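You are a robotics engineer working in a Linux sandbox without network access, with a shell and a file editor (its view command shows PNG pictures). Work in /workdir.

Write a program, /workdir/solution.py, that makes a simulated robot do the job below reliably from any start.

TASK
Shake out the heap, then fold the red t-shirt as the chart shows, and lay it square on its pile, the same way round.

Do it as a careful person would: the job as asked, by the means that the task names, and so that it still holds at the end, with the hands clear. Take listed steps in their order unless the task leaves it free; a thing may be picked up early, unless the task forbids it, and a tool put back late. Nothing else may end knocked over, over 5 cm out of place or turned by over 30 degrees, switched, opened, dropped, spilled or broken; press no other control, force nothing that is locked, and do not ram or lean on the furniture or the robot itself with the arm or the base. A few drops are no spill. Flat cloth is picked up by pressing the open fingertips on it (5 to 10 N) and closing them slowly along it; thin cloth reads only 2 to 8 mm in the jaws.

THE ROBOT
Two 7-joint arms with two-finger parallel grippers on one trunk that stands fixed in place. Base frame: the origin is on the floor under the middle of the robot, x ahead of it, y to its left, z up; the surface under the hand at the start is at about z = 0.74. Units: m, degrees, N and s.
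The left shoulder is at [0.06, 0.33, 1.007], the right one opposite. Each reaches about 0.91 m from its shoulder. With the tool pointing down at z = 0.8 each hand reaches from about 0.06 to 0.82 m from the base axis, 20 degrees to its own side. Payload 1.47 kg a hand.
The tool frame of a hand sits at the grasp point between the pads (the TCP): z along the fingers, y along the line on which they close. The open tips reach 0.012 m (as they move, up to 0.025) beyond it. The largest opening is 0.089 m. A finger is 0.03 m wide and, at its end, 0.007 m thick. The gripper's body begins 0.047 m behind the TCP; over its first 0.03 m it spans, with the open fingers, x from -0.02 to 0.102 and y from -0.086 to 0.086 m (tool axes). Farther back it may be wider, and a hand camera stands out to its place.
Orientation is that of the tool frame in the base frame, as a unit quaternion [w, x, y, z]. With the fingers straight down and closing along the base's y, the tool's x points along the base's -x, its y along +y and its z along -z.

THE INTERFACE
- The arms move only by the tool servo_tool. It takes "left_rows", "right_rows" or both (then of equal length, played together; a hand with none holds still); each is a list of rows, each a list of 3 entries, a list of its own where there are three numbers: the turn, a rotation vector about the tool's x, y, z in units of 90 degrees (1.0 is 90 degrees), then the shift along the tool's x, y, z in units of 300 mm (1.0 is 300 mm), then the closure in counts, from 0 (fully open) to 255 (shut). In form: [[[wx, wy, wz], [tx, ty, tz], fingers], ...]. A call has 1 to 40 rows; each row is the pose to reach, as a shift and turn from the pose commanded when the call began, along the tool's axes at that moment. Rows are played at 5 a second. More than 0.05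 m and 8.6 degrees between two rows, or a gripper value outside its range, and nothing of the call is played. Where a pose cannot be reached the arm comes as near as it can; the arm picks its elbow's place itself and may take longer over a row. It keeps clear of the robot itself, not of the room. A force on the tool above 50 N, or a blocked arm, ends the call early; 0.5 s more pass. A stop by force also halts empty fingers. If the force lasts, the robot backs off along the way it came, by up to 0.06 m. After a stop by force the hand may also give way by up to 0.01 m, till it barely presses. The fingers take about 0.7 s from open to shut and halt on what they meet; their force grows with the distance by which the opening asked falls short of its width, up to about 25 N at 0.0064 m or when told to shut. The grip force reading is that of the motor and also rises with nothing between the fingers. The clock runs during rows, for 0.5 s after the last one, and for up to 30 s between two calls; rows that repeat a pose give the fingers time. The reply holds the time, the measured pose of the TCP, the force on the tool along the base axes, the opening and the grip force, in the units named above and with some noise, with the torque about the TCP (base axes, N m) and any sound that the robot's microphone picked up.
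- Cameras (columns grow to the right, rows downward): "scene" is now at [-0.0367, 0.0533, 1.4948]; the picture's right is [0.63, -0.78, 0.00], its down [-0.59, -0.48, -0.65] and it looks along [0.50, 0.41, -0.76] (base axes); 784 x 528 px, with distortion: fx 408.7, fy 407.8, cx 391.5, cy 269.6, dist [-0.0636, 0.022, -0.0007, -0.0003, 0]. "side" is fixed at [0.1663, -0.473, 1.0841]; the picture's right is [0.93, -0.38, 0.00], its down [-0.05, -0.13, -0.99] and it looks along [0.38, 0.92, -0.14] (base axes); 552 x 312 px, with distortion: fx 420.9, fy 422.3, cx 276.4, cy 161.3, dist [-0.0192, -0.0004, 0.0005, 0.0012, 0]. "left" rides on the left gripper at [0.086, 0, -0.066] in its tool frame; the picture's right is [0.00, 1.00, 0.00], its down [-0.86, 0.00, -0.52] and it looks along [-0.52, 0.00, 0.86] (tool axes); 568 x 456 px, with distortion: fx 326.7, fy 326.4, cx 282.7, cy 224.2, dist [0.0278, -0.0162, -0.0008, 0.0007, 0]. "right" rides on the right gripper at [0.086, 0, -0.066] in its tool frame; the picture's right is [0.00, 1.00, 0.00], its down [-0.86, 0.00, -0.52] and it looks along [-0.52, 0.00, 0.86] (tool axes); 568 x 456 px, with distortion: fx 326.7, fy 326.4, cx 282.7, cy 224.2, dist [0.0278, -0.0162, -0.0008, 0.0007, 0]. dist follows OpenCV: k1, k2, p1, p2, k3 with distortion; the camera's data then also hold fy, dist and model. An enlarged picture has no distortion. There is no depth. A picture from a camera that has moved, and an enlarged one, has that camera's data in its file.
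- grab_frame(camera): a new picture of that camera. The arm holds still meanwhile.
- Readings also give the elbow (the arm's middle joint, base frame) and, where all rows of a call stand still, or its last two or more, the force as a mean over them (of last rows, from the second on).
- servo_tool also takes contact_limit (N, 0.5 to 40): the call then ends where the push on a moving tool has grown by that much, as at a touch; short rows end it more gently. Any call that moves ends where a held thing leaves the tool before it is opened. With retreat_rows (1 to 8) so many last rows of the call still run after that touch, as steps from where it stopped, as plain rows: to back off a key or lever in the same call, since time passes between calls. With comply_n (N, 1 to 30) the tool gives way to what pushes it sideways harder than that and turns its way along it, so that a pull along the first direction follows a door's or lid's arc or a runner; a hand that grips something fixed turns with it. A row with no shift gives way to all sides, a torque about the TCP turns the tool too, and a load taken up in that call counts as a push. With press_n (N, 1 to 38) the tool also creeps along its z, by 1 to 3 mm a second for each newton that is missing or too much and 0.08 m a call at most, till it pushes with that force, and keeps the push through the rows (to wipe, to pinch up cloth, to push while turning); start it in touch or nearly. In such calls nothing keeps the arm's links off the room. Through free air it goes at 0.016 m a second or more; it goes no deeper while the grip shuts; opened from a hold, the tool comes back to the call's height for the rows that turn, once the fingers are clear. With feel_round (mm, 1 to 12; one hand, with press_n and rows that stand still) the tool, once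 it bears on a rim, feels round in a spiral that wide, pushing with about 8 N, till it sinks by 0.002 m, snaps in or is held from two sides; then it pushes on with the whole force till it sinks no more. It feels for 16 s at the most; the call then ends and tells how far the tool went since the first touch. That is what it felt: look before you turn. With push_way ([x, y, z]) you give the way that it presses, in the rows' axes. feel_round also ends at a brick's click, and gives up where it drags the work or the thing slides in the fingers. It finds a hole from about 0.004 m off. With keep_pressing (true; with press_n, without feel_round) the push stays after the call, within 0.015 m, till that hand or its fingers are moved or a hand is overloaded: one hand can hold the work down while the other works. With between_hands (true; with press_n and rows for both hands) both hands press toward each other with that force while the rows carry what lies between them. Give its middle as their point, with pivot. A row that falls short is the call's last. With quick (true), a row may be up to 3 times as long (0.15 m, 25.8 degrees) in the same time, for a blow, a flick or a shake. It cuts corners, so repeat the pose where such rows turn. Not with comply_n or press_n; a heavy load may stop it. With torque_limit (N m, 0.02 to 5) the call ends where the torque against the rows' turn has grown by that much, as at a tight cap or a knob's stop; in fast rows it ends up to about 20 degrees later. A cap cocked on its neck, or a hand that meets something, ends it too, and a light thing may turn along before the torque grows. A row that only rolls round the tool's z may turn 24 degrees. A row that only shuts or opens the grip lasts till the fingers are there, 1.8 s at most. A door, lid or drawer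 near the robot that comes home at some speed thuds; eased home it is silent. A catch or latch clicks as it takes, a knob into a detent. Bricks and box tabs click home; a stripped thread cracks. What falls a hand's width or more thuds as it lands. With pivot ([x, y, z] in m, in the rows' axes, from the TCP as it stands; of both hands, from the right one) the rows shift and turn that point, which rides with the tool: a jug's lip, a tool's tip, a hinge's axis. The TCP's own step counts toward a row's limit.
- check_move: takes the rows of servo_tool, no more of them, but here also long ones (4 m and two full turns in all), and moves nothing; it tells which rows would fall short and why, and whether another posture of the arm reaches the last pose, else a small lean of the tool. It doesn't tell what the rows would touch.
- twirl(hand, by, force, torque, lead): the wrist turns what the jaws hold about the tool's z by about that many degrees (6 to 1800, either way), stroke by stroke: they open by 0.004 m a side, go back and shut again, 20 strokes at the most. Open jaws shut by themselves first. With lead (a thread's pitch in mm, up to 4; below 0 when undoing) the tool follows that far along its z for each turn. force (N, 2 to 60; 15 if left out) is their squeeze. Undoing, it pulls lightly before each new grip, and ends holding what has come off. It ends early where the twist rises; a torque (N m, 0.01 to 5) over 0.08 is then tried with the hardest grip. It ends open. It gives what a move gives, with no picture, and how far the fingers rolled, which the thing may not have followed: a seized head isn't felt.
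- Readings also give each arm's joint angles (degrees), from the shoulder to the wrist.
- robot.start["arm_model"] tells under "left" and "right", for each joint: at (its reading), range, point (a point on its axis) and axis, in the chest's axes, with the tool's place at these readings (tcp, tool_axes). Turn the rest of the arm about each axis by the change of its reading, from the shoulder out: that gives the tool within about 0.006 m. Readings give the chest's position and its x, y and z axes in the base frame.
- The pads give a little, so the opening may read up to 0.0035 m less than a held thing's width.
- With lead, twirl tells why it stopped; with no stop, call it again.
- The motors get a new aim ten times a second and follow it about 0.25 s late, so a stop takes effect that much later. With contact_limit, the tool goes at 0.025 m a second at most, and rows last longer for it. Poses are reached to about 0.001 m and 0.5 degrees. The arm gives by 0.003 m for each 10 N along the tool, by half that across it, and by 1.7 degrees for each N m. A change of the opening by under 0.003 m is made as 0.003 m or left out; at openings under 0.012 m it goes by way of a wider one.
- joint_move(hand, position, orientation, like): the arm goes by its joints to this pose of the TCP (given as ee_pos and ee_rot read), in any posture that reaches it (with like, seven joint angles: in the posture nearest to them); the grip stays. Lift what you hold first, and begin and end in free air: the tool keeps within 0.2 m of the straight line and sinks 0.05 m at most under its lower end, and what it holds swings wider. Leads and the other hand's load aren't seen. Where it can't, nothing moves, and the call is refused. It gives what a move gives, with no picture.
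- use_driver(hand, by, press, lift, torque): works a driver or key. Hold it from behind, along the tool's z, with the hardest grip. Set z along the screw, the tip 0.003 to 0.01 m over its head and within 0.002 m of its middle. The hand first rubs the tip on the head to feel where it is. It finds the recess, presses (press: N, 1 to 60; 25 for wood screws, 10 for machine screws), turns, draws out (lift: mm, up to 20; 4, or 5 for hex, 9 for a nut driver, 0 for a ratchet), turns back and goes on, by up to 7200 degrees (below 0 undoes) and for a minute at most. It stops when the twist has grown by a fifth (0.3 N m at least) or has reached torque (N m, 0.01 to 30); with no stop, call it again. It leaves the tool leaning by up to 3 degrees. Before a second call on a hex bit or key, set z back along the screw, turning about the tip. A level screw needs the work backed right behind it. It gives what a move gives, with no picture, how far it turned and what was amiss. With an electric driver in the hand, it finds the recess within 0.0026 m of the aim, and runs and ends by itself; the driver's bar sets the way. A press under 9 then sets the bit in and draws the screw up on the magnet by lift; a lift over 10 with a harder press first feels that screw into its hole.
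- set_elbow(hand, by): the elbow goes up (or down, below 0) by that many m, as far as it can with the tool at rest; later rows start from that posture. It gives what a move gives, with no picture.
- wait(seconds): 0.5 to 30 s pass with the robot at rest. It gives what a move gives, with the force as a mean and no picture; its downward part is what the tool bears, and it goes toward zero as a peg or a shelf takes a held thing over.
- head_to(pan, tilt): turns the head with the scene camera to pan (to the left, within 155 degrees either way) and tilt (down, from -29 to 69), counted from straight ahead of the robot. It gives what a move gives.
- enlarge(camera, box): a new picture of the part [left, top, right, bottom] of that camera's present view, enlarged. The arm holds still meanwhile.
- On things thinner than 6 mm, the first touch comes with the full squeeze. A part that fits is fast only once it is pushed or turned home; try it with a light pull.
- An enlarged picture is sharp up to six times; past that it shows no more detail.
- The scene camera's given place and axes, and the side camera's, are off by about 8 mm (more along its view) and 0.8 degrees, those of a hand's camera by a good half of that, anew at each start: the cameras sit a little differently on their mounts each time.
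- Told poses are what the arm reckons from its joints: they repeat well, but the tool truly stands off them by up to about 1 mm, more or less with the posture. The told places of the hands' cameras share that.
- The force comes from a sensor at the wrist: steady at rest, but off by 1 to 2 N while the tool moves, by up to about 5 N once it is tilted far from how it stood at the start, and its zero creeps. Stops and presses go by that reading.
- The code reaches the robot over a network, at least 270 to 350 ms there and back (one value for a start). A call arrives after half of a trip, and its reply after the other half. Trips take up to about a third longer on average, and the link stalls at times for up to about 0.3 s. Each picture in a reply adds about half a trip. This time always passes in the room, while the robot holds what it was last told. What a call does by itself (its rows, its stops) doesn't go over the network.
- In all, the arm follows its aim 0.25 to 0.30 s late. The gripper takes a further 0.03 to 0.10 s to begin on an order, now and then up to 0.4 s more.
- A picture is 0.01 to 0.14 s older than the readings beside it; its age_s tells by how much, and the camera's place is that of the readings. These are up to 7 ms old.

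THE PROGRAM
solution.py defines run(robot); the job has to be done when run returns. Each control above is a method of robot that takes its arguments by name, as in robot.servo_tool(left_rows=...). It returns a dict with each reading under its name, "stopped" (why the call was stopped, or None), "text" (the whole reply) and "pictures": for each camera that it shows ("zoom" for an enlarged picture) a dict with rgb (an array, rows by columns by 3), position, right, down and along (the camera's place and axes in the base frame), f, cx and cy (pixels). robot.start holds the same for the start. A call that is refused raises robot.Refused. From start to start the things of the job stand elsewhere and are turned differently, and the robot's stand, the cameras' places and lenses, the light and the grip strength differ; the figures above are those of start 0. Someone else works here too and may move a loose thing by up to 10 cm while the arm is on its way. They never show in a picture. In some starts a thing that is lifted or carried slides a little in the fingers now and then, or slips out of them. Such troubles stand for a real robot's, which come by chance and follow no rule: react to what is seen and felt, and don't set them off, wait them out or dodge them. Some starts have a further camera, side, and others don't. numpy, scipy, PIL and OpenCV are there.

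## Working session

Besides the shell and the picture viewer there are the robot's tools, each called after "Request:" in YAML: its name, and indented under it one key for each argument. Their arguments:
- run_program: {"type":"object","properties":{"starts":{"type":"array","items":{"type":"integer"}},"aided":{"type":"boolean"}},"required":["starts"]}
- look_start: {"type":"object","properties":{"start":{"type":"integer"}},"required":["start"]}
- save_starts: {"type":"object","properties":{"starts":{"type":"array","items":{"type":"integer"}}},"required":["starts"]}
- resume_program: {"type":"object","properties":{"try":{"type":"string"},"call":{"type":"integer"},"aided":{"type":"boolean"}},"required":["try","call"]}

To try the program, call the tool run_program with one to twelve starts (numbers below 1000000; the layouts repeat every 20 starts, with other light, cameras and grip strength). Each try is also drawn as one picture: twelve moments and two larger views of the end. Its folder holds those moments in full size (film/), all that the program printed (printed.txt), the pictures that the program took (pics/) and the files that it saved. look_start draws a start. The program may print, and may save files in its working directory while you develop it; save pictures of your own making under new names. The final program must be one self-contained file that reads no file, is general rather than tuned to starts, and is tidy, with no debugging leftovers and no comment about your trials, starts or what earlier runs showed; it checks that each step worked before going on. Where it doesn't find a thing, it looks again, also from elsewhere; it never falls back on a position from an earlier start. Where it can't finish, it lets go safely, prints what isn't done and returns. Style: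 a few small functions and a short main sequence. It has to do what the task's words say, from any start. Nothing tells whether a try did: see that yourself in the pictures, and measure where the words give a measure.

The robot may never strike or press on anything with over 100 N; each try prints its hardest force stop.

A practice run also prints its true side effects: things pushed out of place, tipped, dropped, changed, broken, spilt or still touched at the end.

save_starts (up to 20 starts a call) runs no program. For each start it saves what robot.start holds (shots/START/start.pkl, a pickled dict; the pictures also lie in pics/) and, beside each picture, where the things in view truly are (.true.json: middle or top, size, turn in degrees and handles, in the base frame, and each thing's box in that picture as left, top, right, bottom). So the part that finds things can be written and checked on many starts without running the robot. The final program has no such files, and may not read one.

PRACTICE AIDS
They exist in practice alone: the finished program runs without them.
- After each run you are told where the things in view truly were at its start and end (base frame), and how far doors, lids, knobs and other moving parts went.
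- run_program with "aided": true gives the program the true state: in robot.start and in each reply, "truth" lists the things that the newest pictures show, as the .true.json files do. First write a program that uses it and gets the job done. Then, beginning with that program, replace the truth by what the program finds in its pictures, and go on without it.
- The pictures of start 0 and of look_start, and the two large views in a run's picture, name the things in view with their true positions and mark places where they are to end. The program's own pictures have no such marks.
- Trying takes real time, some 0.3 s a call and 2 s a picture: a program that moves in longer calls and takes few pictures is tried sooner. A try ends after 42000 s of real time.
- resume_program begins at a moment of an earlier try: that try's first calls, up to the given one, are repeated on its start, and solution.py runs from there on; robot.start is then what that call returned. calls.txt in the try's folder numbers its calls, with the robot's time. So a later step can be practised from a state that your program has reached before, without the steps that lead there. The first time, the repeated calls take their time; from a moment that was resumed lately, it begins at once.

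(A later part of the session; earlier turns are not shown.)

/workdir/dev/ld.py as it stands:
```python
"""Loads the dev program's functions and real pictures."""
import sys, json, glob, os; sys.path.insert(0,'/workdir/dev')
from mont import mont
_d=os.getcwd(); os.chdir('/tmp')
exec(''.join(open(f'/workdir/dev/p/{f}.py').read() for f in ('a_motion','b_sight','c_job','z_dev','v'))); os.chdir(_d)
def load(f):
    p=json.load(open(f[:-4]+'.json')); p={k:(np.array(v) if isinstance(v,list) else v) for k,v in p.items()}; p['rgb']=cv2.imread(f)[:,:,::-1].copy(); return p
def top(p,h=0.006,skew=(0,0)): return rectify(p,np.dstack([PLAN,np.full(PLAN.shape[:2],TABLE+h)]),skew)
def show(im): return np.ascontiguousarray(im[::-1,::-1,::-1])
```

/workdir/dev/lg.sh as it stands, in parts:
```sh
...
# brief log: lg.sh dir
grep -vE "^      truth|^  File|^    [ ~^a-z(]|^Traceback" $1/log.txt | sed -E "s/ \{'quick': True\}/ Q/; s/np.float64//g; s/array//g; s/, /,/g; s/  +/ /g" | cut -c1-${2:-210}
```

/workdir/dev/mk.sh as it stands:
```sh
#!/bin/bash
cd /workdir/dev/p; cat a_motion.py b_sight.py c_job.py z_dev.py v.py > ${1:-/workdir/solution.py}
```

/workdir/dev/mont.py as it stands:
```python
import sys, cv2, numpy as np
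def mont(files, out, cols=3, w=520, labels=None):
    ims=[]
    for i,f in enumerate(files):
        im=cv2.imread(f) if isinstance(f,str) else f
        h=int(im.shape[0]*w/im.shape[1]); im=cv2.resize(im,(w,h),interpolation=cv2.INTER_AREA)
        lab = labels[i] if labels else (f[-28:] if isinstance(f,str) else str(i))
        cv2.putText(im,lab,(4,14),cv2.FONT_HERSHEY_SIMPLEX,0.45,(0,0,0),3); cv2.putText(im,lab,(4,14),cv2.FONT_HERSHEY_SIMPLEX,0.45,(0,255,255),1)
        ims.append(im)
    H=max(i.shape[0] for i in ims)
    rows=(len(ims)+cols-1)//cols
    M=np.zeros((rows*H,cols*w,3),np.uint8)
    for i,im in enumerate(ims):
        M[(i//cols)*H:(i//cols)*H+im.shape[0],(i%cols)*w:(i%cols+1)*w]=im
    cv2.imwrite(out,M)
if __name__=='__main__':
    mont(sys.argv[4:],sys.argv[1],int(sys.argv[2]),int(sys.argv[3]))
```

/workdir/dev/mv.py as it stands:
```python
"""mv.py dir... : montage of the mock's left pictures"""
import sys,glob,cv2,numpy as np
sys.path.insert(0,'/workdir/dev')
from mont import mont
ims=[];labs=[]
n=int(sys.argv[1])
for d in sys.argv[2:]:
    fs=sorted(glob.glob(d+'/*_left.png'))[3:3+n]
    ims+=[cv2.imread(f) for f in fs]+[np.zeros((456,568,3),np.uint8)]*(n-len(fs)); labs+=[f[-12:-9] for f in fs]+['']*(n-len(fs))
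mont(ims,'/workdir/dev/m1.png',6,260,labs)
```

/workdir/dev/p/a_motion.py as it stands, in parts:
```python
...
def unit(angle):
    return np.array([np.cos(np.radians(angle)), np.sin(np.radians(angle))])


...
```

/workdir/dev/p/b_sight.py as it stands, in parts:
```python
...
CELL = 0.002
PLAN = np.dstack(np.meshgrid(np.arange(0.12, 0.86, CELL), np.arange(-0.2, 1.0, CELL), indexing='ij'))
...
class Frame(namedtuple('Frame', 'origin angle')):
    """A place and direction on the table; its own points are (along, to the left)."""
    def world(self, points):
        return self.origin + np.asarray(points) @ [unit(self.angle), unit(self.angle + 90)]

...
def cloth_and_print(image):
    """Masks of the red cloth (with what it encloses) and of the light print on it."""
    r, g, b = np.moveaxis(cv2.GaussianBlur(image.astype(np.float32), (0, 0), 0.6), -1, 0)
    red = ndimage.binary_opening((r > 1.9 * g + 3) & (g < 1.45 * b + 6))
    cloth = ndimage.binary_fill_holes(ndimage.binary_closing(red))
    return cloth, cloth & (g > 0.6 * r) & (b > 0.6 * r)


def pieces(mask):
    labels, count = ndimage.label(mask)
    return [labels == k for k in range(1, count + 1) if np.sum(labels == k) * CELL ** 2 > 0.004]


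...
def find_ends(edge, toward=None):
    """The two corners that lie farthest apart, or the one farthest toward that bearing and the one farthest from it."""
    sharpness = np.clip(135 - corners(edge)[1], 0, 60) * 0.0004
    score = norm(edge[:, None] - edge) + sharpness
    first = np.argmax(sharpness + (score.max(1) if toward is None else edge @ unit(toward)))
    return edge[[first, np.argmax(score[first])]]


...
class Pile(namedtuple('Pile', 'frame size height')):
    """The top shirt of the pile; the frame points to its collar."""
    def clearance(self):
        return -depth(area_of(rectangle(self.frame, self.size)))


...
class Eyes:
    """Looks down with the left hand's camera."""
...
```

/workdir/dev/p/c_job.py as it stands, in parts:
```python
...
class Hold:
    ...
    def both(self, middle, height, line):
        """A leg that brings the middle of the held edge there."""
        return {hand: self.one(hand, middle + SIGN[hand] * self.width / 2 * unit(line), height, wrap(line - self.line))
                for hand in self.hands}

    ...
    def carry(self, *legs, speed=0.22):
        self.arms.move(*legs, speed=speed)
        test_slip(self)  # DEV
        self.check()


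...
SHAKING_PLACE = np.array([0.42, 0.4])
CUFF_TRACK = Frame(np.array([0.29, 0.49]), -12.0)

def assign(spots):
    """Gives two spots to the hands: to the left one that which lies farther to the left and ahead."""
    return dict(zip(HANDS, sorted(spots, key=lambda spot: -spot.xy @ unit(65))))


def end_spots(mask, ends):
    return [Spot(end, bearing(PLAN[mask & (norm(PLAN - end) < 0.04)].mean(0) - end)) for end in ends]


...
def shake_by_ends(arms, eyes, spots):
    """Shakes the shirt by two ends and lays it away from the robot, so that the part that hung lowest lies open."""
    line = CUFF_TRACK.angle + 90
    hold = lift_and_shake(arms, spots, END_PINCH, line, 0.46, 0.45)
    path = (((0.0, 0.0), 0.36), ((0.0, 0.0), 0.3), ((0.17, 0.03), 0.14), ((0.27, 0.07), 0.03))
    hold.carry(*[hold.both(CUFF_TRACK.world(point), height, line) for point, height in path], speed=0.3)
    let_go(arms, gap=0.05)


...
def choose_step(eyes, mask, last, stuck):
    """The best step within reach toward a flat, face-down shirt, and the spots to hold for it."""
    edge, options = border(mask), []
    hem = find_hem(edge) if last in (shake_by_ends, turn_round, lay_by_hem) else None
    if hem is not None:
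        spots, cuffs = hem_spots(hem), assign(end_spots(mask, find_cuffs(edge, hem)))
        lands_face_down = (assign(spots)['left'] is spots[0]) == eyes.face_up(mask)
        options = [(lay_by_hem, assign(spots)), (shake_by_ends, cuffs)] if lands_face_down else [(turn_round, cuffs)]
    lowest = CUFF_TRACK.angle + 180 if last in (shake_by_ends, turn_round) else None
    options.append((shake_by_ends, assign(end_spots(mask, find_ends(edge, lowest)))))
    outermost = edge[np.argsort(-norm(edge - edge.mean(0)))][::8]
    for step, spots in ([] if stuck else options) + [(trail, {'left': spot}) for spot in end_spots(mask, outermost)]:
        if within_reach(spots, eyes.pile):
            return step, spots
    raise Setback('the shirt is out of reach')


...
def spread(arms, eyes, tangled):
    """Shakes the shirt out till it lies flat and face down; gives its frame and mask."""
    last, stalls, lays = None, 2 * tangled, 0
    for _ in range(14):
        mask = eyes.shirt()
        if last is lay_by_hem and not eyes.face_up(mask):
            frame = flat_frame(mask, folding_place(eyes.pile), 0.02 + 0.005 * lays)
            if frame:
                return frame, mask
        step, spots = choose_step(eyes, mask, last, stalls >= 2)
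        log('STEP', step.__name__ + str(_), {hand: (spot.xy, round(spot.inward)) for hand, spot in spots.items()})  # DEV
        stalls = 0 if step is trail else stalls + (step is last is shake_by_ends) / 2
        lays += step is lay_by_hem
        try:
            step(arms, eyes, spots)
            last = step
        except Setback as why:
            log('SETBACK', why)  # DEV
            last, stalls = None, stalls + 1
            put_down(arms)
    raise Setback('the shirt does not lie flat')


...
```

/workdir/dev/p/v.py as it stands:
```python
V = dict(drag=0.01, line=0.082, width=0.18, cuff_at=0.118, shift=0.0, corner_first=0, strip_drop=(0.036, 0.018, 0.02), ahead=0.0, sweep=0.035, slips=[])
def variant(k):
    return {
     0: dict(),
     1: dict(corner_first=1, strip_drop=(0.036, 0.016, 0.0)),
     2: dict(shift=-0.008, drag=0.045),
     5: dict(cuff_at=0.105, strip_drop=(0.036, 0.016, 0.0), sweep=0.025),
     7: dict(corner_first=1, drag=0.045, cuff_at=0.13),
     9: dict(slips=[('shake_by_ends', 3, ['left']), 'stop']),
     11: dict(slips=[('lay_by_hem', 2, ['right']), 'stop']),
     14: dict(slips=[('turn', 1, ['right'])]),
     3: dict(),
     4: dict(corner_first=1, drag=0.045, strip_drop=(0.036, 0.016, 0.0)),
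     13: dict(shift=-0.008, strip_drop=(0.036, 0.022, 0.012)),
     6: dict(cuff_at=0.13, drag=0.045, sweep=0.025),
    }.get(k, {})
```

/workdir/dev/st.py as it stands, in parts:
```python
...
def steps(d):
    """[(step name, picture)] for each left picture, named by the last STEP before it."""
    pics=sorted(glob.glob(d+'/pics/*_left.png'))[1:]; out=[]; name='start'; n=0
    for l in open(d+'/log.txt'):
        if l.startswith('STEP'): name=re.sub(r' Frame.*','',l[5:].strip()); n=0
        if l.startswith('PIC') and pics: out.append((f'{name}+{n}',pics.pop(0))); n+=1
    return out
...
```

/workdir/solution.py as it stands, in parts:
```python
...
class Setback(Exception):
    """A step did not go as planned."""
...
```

View /workdir/dev/m1.png

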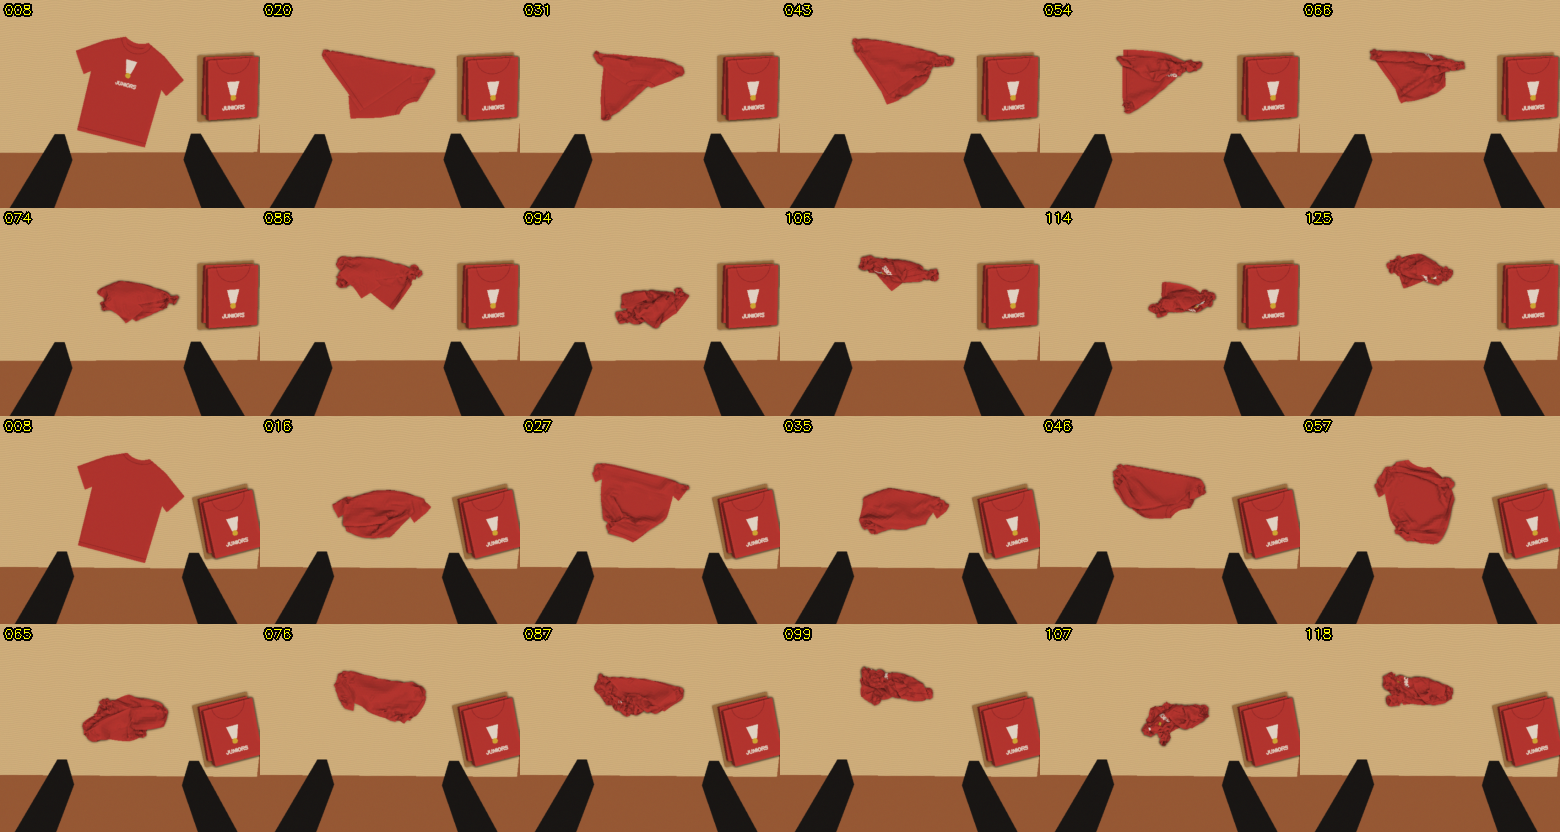

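```bash
cd /workdir/dev; python3 - <<'E'
s=open('p/c_job.py').read()
s=s.replace('''    path = (((0.0, 0.0), 0.36), ((0.0, 0.0), 0.3), ((0.17, 0.03), 0.14), ((0.27, 0.07), 0.03))
    hold.carry(*[hold.both(CUFF_TRACK.world(point), height, line) for point, height in path], speed=0.3)
''','''    path = ((0.0, 0.0, 0.36), (0.0, 0.0, 0.3), (0.17, 0.03, 0.14), (0.27, 0.07, 0.03))
    hold.carry(*[hold.both(CUFF_TRACK.world((s, left + hold.width / 2)), height, line) for s, left, height in path], speed=0.3)
''')
s=s.replace('''CUFF_TRACK = Frame(np.array([0.29, 0.49]), -12.0)''','''# Where the right hand starts to lay down the shirt held by its ends, and which way.
CUFF_TRACK = Frame(np.array([0.25, 0.3]), -12.0)''')
s=s.replace('''    options.append((shake_by_ends, assign(end_spots(mask, find_ends(edge, lowest)))))
''','''    options += [(shake_by_ends, assign(end_spots(mask, find_ends(edge, toward)))) for toward in (lowest, None)]
''')
s=s.replace('''    last, stalls, lays = None, 2 * tangled, 0
''','''    last, stalls, lays = None, 2 * tangled, 0
    if type(arms.robot).__name__ == 'Mock' and not tangled: last = shake_by_ends  # DEV
''')
open('p/c_job.py','w').write(s)
E
./mk.sh; cd /workdir; rm -rf /tmp/m/*; (timeout 400 python3 dev/mock.py 0,200,0 > /tmp/mock0.txt 2>&1 & timeout 400 python3 dev/mock.py 1,201,0 > /tmp/mock1.txt 2>&1; wait); cat /tmp/mock0.txt /tmp/mock1.txt | cut -c1-250; python3 dev/mv.py 12 /tmp/m/0_200_0 /tmp/m/1_201_0; for d in 0_200_0 1_201_0; do grep -vE "^  t[0-9]|truth|^PIC|pull|jump" /tmp/m/$d/log.txt | sed -E "s/np.float64//g; s/array//g" | cut -c1-170 | head -42; done
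```

```text
trial 0 200 0 {'edges_mm': [3.0, -20.0, -0.0, -15.0], 'top': 0.838, 'neck': [0.001, 0.082], 'chest_z': 0.811, 'maxf': 2, 't': 137, 'busy': 87} real 94
{'drag': 0.01, 'line': 0.082, 'width': 0.18, 'cuff_at': 0.118, 'shift': 0.0, 'corner_first': 0, 'strip_drop': (0.036, 0.018, 0.02), 'ahead': 0.0, 'sweep': 0.035, 'slips':
pile Pile(frame=Frame(origin=([0.469, 0.061]), angle=(2.2909340858459473)), size=([0.241, 0.197]), height=(0.05080042172788379)) skew [0.003 0.006]
  hem misfit 0.26 (([0.294, 0.675]), ([0.219, 0.394]))
STEP lay_by_hem0 {'left': (([0.291, 0.655]), -15), 'right': (([0.226, 0.413]), -15)}
place Frame(origin=([0.235, 0.475]), angle=-16.0) frame Frame(origin=([0.237, 0.481]), angle=(-16.85990620046284)) lack body 0.02 sleeves 0.041 cover 0.904
STEP side 1 Frame(origin=([0.237, 0.481]), angle=(-16.85990620046284)) line 0.082
fold_in [0.118 0.173] [0.118 0.011]
   widths 1 [59, 62, 64, 66, 69, 70, 71, 72, 74, 75, 77, 79, 81, 57] ends 0.003 0.425
   widths -1 [112, 163, 202, 191, 168, 155, 153, 152, 152, 151, 151, 150, 148, 143] ends 0.003 0.425
STEP side -1 Frame(origin=([0.238, 0.492]), angle=(-18.21927964844519)) line 0.1
fold_in [ 0.118 -0.191] [ 0.118 -0.029]
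   widths 1 [62, 65, 67, 68, 68, 69, 68, 68, 68, 67, 67, 68, 67, 66] ends 0.008 0.426
   widths -1 [105, 108, 110, 110, 110, 110, 111, 111, 111, 112, 110, 113, 111, 112] ends 0.008 0.426
STEP hem fold
folded Frame(origin=([0.44 , 0.415]), angle=(-16.97303432636492)) size [0.408 0.178] out [0.008 0.002] fill 0.997
spots [([0.203, 0.065]), ([ 0.203, -0.067])]
STEP packet
pile Pile(frame=Frame(origin=([0.471, 0.064]), angle=(3.594137191772461)), size=([0.241, 0.197]), height=(0.051237694195275574)) skew [0.003 0.006]
STEP turn
folded Frame(origin=([0.342, 0.446]), angle=(-17.97303432636492)) size [0.204 0.177] out [0.006 0.002] fill 0.99
spots [([0.1  , 0.065]), ([ 0.1  , -0.065])]
packet held [ 0.066 -0.   ] hang 0.17403779908441408 track Frame(origin=([0.405, 0.059]), angle=(3.594137191772461))
STEP end
on pile [ 0.001 -0.002] -0.5 [0.229 0.186] extent [-0.114 -0.096] [0.119 0.094] ball [-0.05   0.004]
{'drag': 0.01, 'line': 0.082, 'width': 0.18, 'cuff_at': 0.118, 'shift': 0.0, 'corner_first': 1, 'strip_drop': (0.036, 0.016, 0.0), 'ahead': 0.0, 'sweep': 0.035, 'slips': 
pile Pile(frame=Frame(origin=([0.397, 0.061]), angle=(14.743941307067871)), size=([0.243, 0.199]), height=(0.04637562386185978)) skew [0.004 0.001]
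  hem misfit 0.33 (([0.297, 0.674]), ([0.221, 0.396]))
STEP shake_by_ends0 {'left': (([0.62 , 0.664]), -120), 'right': (([0.22 , 0.398]), 25)}
  hem misfit 1.3 None
STEP shake_by_ends1 {'left': (([0.63 , 0.747]), -137), 'right': (([0.333, 0.464]), 27)}
  hem misfit 1.3 None
STEP shake_by_ends2 {'left': (([0.319, 0.64 ]), -52), 'right': (([0.544, 0.293]), 112)}
  hem misfit 1.3 None
STEP shake_by_ends3 {'left': (([0.385, 0.55 ]), -26), 'right': (([0.59 , 0.288]), 127)}
  hem misfit 1.3 None
STEP trail4 {'left': (([0.546, 0.282]), 95)}
STEP shake_by_ends5 {'left': (([0.468, 0.613]), -119), 'right': (([0.47 , 0.307]), 110)}
  hem misfit 1.3 None
STEP shake_by_ends6 {'left': (([0.48 , 0.462]), -27), 'right': (([0.522, 0.306]), 93)}
  hem misfit 1.3 None
STEP shake_by_ends7 {'left': (([0.429, 0.452]), -4), 'right': (([0.564, 0.3  ]), 136)}
MISSED ['left'] Pinch(gap=0.035, depth=0.036, thick=0.004, tilt=0)
SETBACK the cloth is not in the fingers
STEP trail8 {'left': (([0.56 , 0.299]), 108)}
STEP shake_by_ends9 {'left': (([0.418, 0.543]), -72), 'right': (([0.43 , 0.294]), 61)}
  hem misfit 1.3 None
STEP shake_by_ends10 {'left': (([0.584, 0.547]), -94), 'right': (([0.5  , 0.294]), 54)}
```

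View /workdir/dev/m1.png

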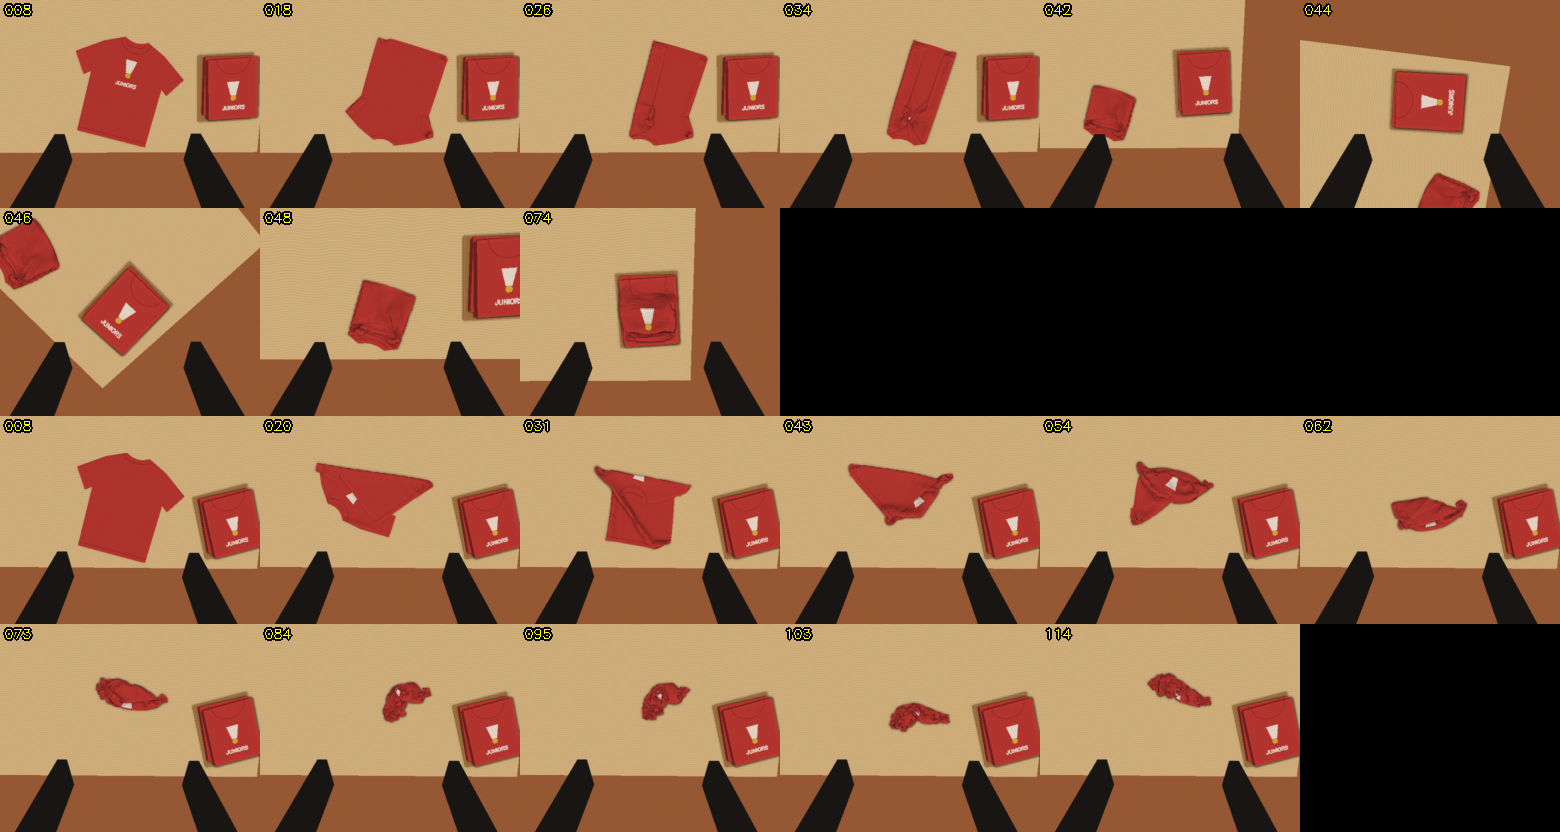

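```bash
cd /workdir; cat dev/tv.py | head -40; cat dev/t_face.py | head -40; (timeout 200 python3 dev/mock.py 3,201,0 > /tmp/mock1.txt 2>&1); grep -vE "^  t[0-9]|truth|^PIC|pull|jump" /tmp/m/3_201_0/log.txt | sed -E "s/np.float64//g; s/array//g" | cut -c1-170 | head -30; cat /tmp/mock1.txt
```

```text
"""Top views: tv.py cols width box pics..."""
import sys; sys.path.insert(0,'/workdir/dev')
from ld import *
def tv(f,box=(0.17,0.77,0.15,0.78),z=0.006,res=0.001):
    G=np.dstack(np.meshgrid(np.arange(box[1],box[0],-res),np.arange(box[3],box[2],-res),indexing='ij')); im=rectify(load(f),np.dstack([G,np.full(G.shape[:2],TABLE+z)]))[:,:,::-1].copy()
    m=np.percentile(im,97); im=np.clip(255*(im/m)**0.8*0.92,0,255).astype(np.uint8)
    for x in np.arange(-0.2,1.1,0.1):
        for y in np.arange(-0.2,1.1,0.1): cv2.circle(im,(int((box[3]-y)/res),int((box[1]-x)/res)),2,(255,80,0),-1)
    return im
if __name__=='__main__':
    fs=sys.argv[4:]; box=(0.17,0.77,0.15,0.78) if sys.argv[3]=='-' else eval(sys.argv[3])
    mont([tv(f,box[:4],*box[4:]) for f in fs],'/workdir/dev/m1.png',int(sys.argv[1]),int(sys.argv[2]),[f.replace('runs/','').replace('/pics','').replace('_left.png','').replace('start','s') for f in fs])
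import sys; sys.path.insert(0,'/workdir/dev')
from st import *
import ld
ims=[];labs=[]
class A: pass
for d in sorted(glob.glob('runs/01[01]_start*'),key=lambda d:(d[:8],int(d.split('start')[1]))):
    txt=open(d+'/log.txt').read(); m=re.search(r'^pile.*?array\(\[(.*?)\]\).*?float64\((.*?)\)',txt,re.M); pf=Frame(np.array(eval(m[1])),float(m[2]))
    off=-depth(area_of(rectangle(pf,np.array([0.25,0.22]))))
    for n,f in steps(d)[3:]:
        if n.startswith(('side','smoothed','hem fold','end+','turn')): continue
        if d[5:8]=='010' and not n.startswith(('ends','laid')): continue
        im=top(load(f),0.005); ps=[p for p in pieces(cloth_and_print(im)[0]&(off>0.012)) if (off[p]>0.08).any()]
        if not ps: continue
        mask=max(ps,key=lambda p:off[p].sum()); e=Eyes(None); e.image=im; up=e.face_up(mask); edge=border(mask); hem=find_hem(edge)
        v=im.copy(); px=lambda p:tuple(np.int32((p-PLAN[0,0])[::-1]/CELL))
        if hem is not None:
            cv2.line(v,px(hem[0]),px(hem[1]),(0,255,0),2)
            for c in find_cuffs(edge,hem): cv2.circle(v,px(c),5,(0,255,255),2)
        else:
            for c in find_ends(edge,168 if n.startswith('ends') else None): cv2.circle(v,px(c),5,(0,0,255),2)
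        ims.append(show(v[20:330,160:490])); labs.append(d[6:8]+' '+d.split('start')[1]+' '+n[:5]+(' UP' if up else ''))
print(len(ims))
mont(ims[:66],'dev/m1.png',11,180,labs[:66]); mont(ims[66:],'dev/m2.png',11,180,labs[66:])
{'drag': 0.01, 'line': 0.082, 'width': 0.18, 'cuff_at': 0.118, 'shift': 0.0, 'corner_first': 0, 'strip_drop': (0.036, 0.018, 0.02), 'ahead': 0.0, 'sweep': 0.035, 'slips':
pile Pile(frame=Frame(origin=([0.356, 0.032]), angle=(0.0)), size=([0.24 , 0.196]), height=(0.0478748964424478)) skew [-0.002 -0.002]
  hem misfit 0.26 (([0.292, 0.676]), ([0.219, 0.394]))
STEP turn_round0 {'left': (([0.616, 0.67 ]), -116), 'right': (([0.5  , 0.241]), 83)}
  turned {'left': Spot(xy=([0.321, 0.45 ]), inward=-24.507958317741014), 'right': Spot(xy=([0.612, 0.27 ]), inward=121.25558213149948)}
  hem misfit 0.96 (([0.265, 0.34 ]), ([0.536, 0.281]))
STEP lay_by_hem1 {'left': (([0.517, 0.287]), 78), 'right': (([0.285, 0.338]), 78)}
place Frame(origin=([0.235, 0.45 ]), angle=-16.0) frame Frame(origin=([0.232, 0.47 ]), angle=(-17.43163390514151)) lack body 0.144 sleeves 0.144 cover 0.613
  hem misfit 0.62 (([0.325, 0.304]), ([0.598, 0.205]))
STEP lay_by_hem2 {'left': (([0.58 , 0.213]), 70), 'right': (([0.345, 0.299]), 70)}
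  hem misfit 0.5 (([0.594, 0.203]), ([0.675, 0.476]))
STEP turn_round3 {'left': (([0.414, 0.555]), -97), 'right': (([0.296, 0.23 ]), 55)}
  turned {'left': Spot(xy=([0.422, 0.486]), inward=3.0699407077866634), 'right': Spot(xy=([0.604, 0.267]), inward=109.87080464185038)}
  hem misfit 1.3 None
STEP shake_by_ends4 {'left': (([0.566, 0.566]), -109), 'right': (([0.384, 0.408]), -19)}
  hem misfit 1.3 None
STEP shake_by_ends5 {'left': (([0.638, 0.599]), -136), 'right': (([0.5  , 0.287]), 56)}
```

```bash
cd /workdir; python3 dev/mv.py 12 /tmp/m/3_201_0; grep -A22 "STEP turn_round0" /tmp/m/3_201_0/log.txt | grep "^  t" | sed -E "s/ F\[[^]]*\]//g" | cut -c1-220; cat dev/ld.py
```

```text
  t26.4 r3 n12 {'quick': True} |l [0.608 0.653 0.758] e0 o0.0352 q[-28, 44, -3, 84, 3, 52, -58] |r [0.502 0.259 0.762] e0 o0.0352 q[51, 58, 3, 63, -3, 49, 32]
  t27.7 r3 n2  |l [0.608 0.653 0.744] e0 o0.0352 q[-29, 46, -3, 84, 2, 50, -58] |r [0.502 0.259 0.748] e0 o0.0352 q[52, 59, 3, 63, -3, 47, 32]
  t28.9 r4 n2  |l [0.608 0.653 0.741] e0 o0.0352 q[-29, 46, -2, 84, 2, 50, -58] |r [0.502 0.259 0.746] e0 o0.0352 q[52, 59, 2, 63, -2, 47, 31]
  t30.6 r6 n4  |l [0.6   0.638 0.74 ] e0 o0.006 q[-29, 44, -1, 89, 1, 48, -56] |r [0.496 0.273 0.746] e0 o0.004 q[54, 61, 1, 59, -2, 49, 32]
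  t34.9 r10 n17 {'quick': True} |l [0.6   0.48  0.941] e1 o0.006 q[-17, 18, 2, 95, 0, 68, 0] |r [0.32 0.45 0.76] e1 o0.004 q[63, 66, 12, 60, 8, 22, -14]
  t37.1 r12 n7  |r [0.32  0.43  0.873] e1 o0.0502 q[61, 50, 12, 69, 9, 29, -12]
  t40.8 r15 n14 {'quick': True} |l [0.6   0.28  0.752] e0 o0.006 q[0, 29, 6, 111, -4, 40, 3] |r [ 0.4   -0.22   1.071] e1 o0.089 q[32, -24, -11, 121, -4, 83, 2]
  t43.2 r17 n8  |l [0.6   0.28  0.874] e1 o0.0502 q[2, 18, 4, 106, -1, 56, 1]
  t45.5 r17 n7 {'quick': True} |l [0.43  0.46  1.255] e1 o0.089 q[-9, -28, -10, 101, 3, 82, -19] |r [ 0.4  -0.22  1.07] e0 o0.089 q[31, -24, -10, 121, -4, 83, 2]
  turned {'left': Spot(xy=array([0.321, 0.45 ]), inward=-24.507958317741014), 'right': Spot(xy=array([0.612, 0.27 ]), inward=121.25558213149948)}
  t49.2 r19 n12 {'quick': True} |l [0.338 0.442 0.758] e0 o0.0352 q[-26, -9, 4, 164, 1, 26, 42] |r [0.602 0.285 0.765] e0 o0.0352 q[48, 65, 1, 59, -1, 25, 9]
  t50.5 r20 n2  |l [0.338 0.442 0.744] e0 o0.0352 q[-25, -6, 3, 164, 1, 22, 43] |r [0.602 0.285 0.751] e0 o0.0352 q[48, 66, 1, 58, -1, 24, 9]
  t51.7 r22 n2  |l [0.338 0.442 0.742] e0 o0.0352 q[-25, -5, 3, 164, 1, 21, 43] |r [0.602 0.285 0.749] e0 o0.0352 q[48, 67, 0, 58, -1, 24, 9]
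  t53.4 r23 n4  |l [0.353 0.435 0.74 ] e0 o0.006 q[-23, -3, 3, 161, 0, 21, 45] |r [0.591 0.298 0.75 ] e0 o0.016 q[50, 67, 0, 57, -1, 25, 10]
  t56.2 r26 n10 {'quick': True} |l [0.448 0.534 1.2  ] e1 o0.006 q[-20, 1, -7, 73, 0, 107, -32] |r [0.392 0.266 1.203] e1 o0.016 q[64, 21, -5, 60, 2, 69, 90]
  t57.3 r27 n1  |l [0.456 0.568 1.201] e1 o0.006 q[-24, 6, -8, 66, 1, 108, -37] |r [0.384 0.232 1.203] e1 o0.016 q[63, 20, -4, 57, 2, 78, 89]
  t60.0 r29 n9 {'quick': True} |l [0.45  0.541 1.2  ] e0 o0.006 q[-26, 2, -3, 71, 0, 107, -33] |r [0.39  0.259 1.204] e1 o0.016 q[61, 20, -1, 60, 0, 70, 90]
  t63.2 r32 n12 {'quick': True} |l [0.588 0.594 0.771] e1 o0.006 q[-28, 35, 1, 98, -1, 47, -31] |r [0.528 0.312 0.774] e1 o0.016 q[54, 61, 0, 60, 1, 35, 83]
  t65.7 r34 n8  |l [0.589 0.594 0.874] e1 o0.0502 q[-27, 27, 1, 93, 0, 61, -31] |r [0.52  0.301 0.885] e0 o0.0502 q[54, 49, 0, 63, 0, 44, 84]
"""Loads the dev program's functions and real pictures."""
import sys, json, glob, os; sys.path.insert(0,'/workdir/dev')
from mont import mont
_d=os.getcwd(); os.chdir('/tmp')
exec(''.join(open(f'/workdir/dev/p/{f}.py').read() for f in ('a_motion','b_sight','c_job','z_dev','v'))); os.chdir(_d)
def load(f):
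    p=json.load(open(f[:-4]+'.json')); p={k:(np.array(v) if isinstance(v,list) else v) for k,v in p.items()}; p['rgb']=cv2.imread(f)[:,:,::-1].copy(); return p
def top(p,h=0.006,skew=(0,0)): return rectify(p,np.dstack([PLAN,np.full(PLAN.shape[:2],TABLE+h)]),skew)
def show(im): return np.ascontiguousarray(im[::-1,::-1,::-1])
```

View /workdir/dev/m1.png

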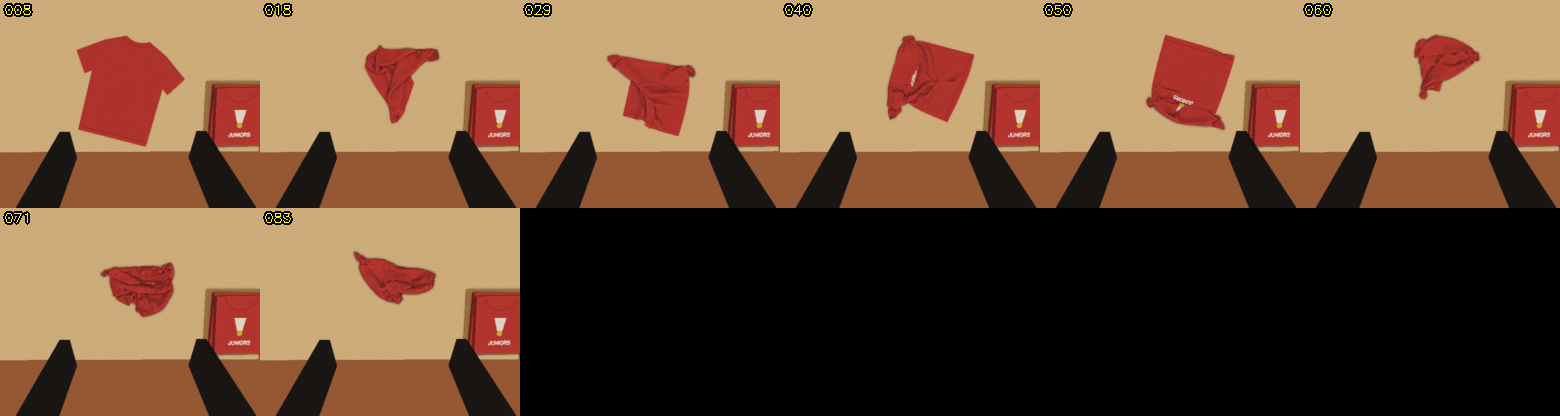

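```bash
cd /workdir; cat > dev/t_step.py <<'E'
import sys,pickle; sys.path.insert(0,'/workdir/dev')
from st import *
def pile_of(k):
    t=max((t for t in json.load(open(f'shots/{k%20}/pics/000_scene.true.json'))['things'] if t['name'].startswith('folded')),key=lambda t:t['centre'][2])
    return Pile(Frame(np.array(t['centre'][:2]),t['yaw']+90),np.array([0.218,0.18]),0.05)
def seen(pic,pile):
    im=top(pic,0.005); off=pile.clearance(); ps=[p for p in pieces(cloth_and_print(im)[0]&(off>0.025)) if (off[p]>0.08).any()]
    e=Eyes(None); e.image=im; e.pile=pile
    return e,max(ps,key=lambda p:off[p].sum())
def draw(e,step,spots):
    v=e.image.copy(); px=lambda p:tuple(np.int32((p-PLAN[0,0])[::-1]/CELL))
    for h,s in spots.items(): cv2.arrowedLine(v,px(s.xy),px(s.xy+0.04*unit(s.inward)),(0,255,0) if h=='left' else (0,80,255),2)
    return show(v[20:330,160:490])
if __name__=='__main__':
    ims=[];labs=[]
    for k in range(20):
        ds=[d for r in ('011','010','009') for d in glob.glob(f'runs/{r}_start{k}')]
        pic=load(steps(ds[0])[3][1]) if ds and '009' not in ds[0] else pickle.load(open(f'shots/{k}/start.pkl','rb'))['pictures']['scene']
        e,m=seen(pic,pile_of(k)); step,spots=choose_step(e,m,None,False); ims.append(draw(e,step,spots)); labs.append(f'{k} {step.__name__[:8]}')
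    for d in sorted(glob.glob('runs/011_start*'),key=lambda d:int(d.split('start')[1])):
        k=int(d.split('start')[1]); e,m=seen(load(steps(d)[4][1]),pile_of(k)); step,spots=choose_step(e,m,shake_by_ends,False); ims.append(draw(e,step,spots)); labs.append(f'{k} {step.__name__[:8]}')
    mont(ims,'dev/m1.png',8,220,labs)
E
python3 dev/t_step.py
```

```text
(no output)
```

View /workdir/dev/m1.png

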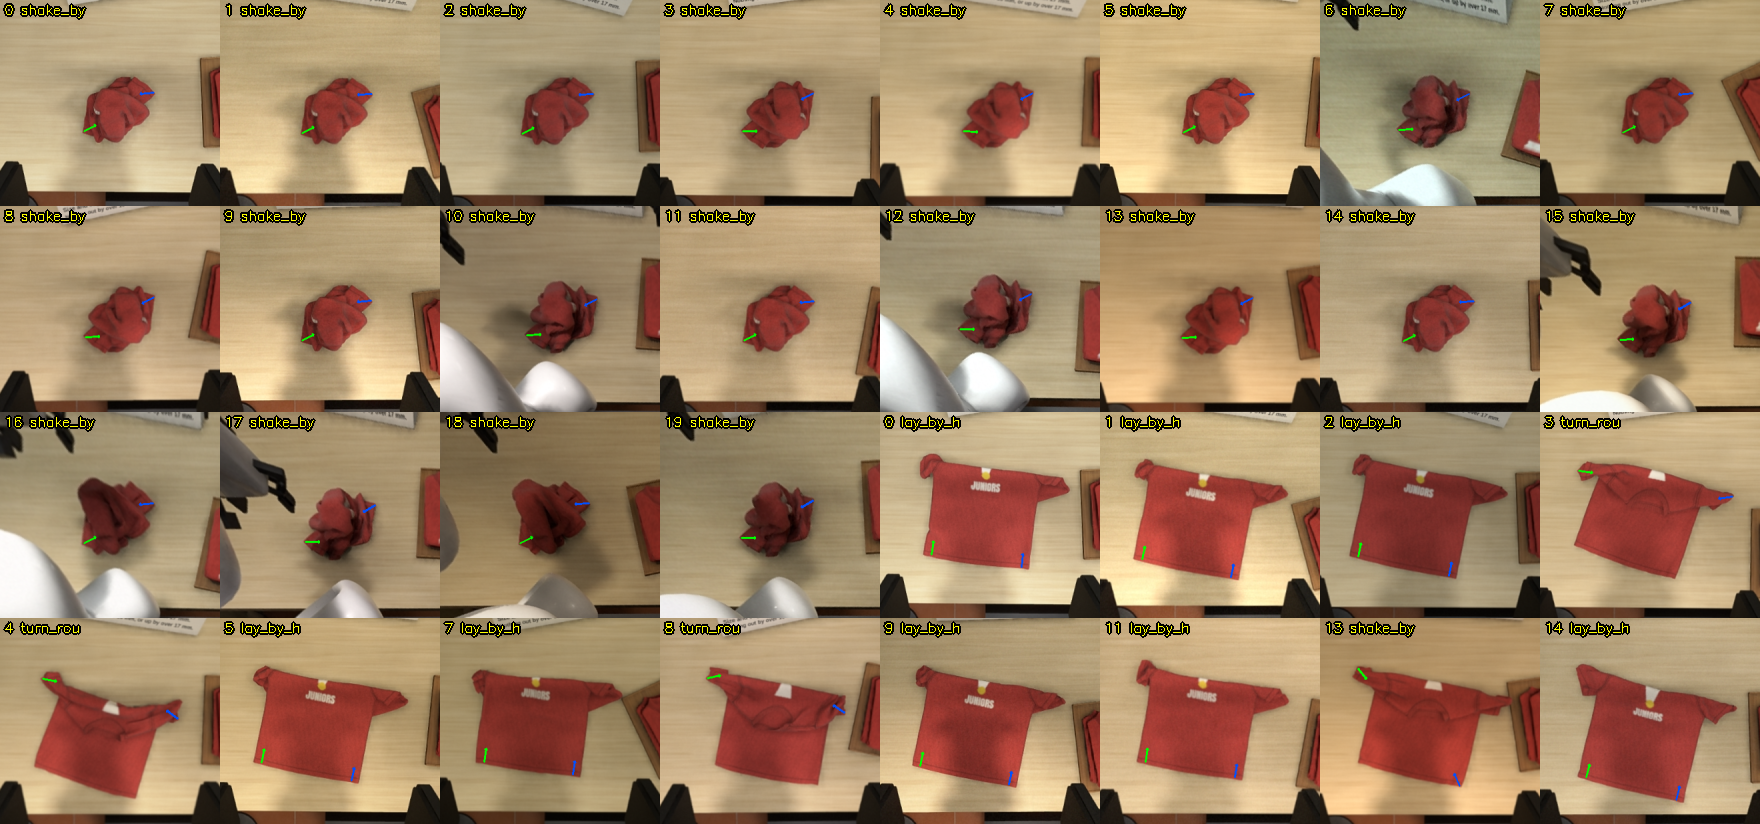

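```bash
cd /workdir/dev; python3 - <<'E'
s=open('p/c_job.py').read()
s=s.replace('''        step, spots = choose_step(eyes, mask, last, stalls >= 2)
''','''        if arms.state['time'] > V['limit']: raise Setback('dev time limit')  # DEV
        step, spots = choose_step(eyes, mask, last, stalls >= 2)
''')
open('p/c_job.py','w').write(s)
s=open('p/v.py').read()
s=s.replace("V = dict(drag","V = dict(limit=250, drag").replace("14: dict(slips","14: dict(limit=320, slips")
open('p/v.py','w').write(s)
E
./mk.sh; python3 -m py_compile /workdir/solution.py; mkdir -p old/p4; cp p/*.py old/p4/
```

```text
(no output)
```

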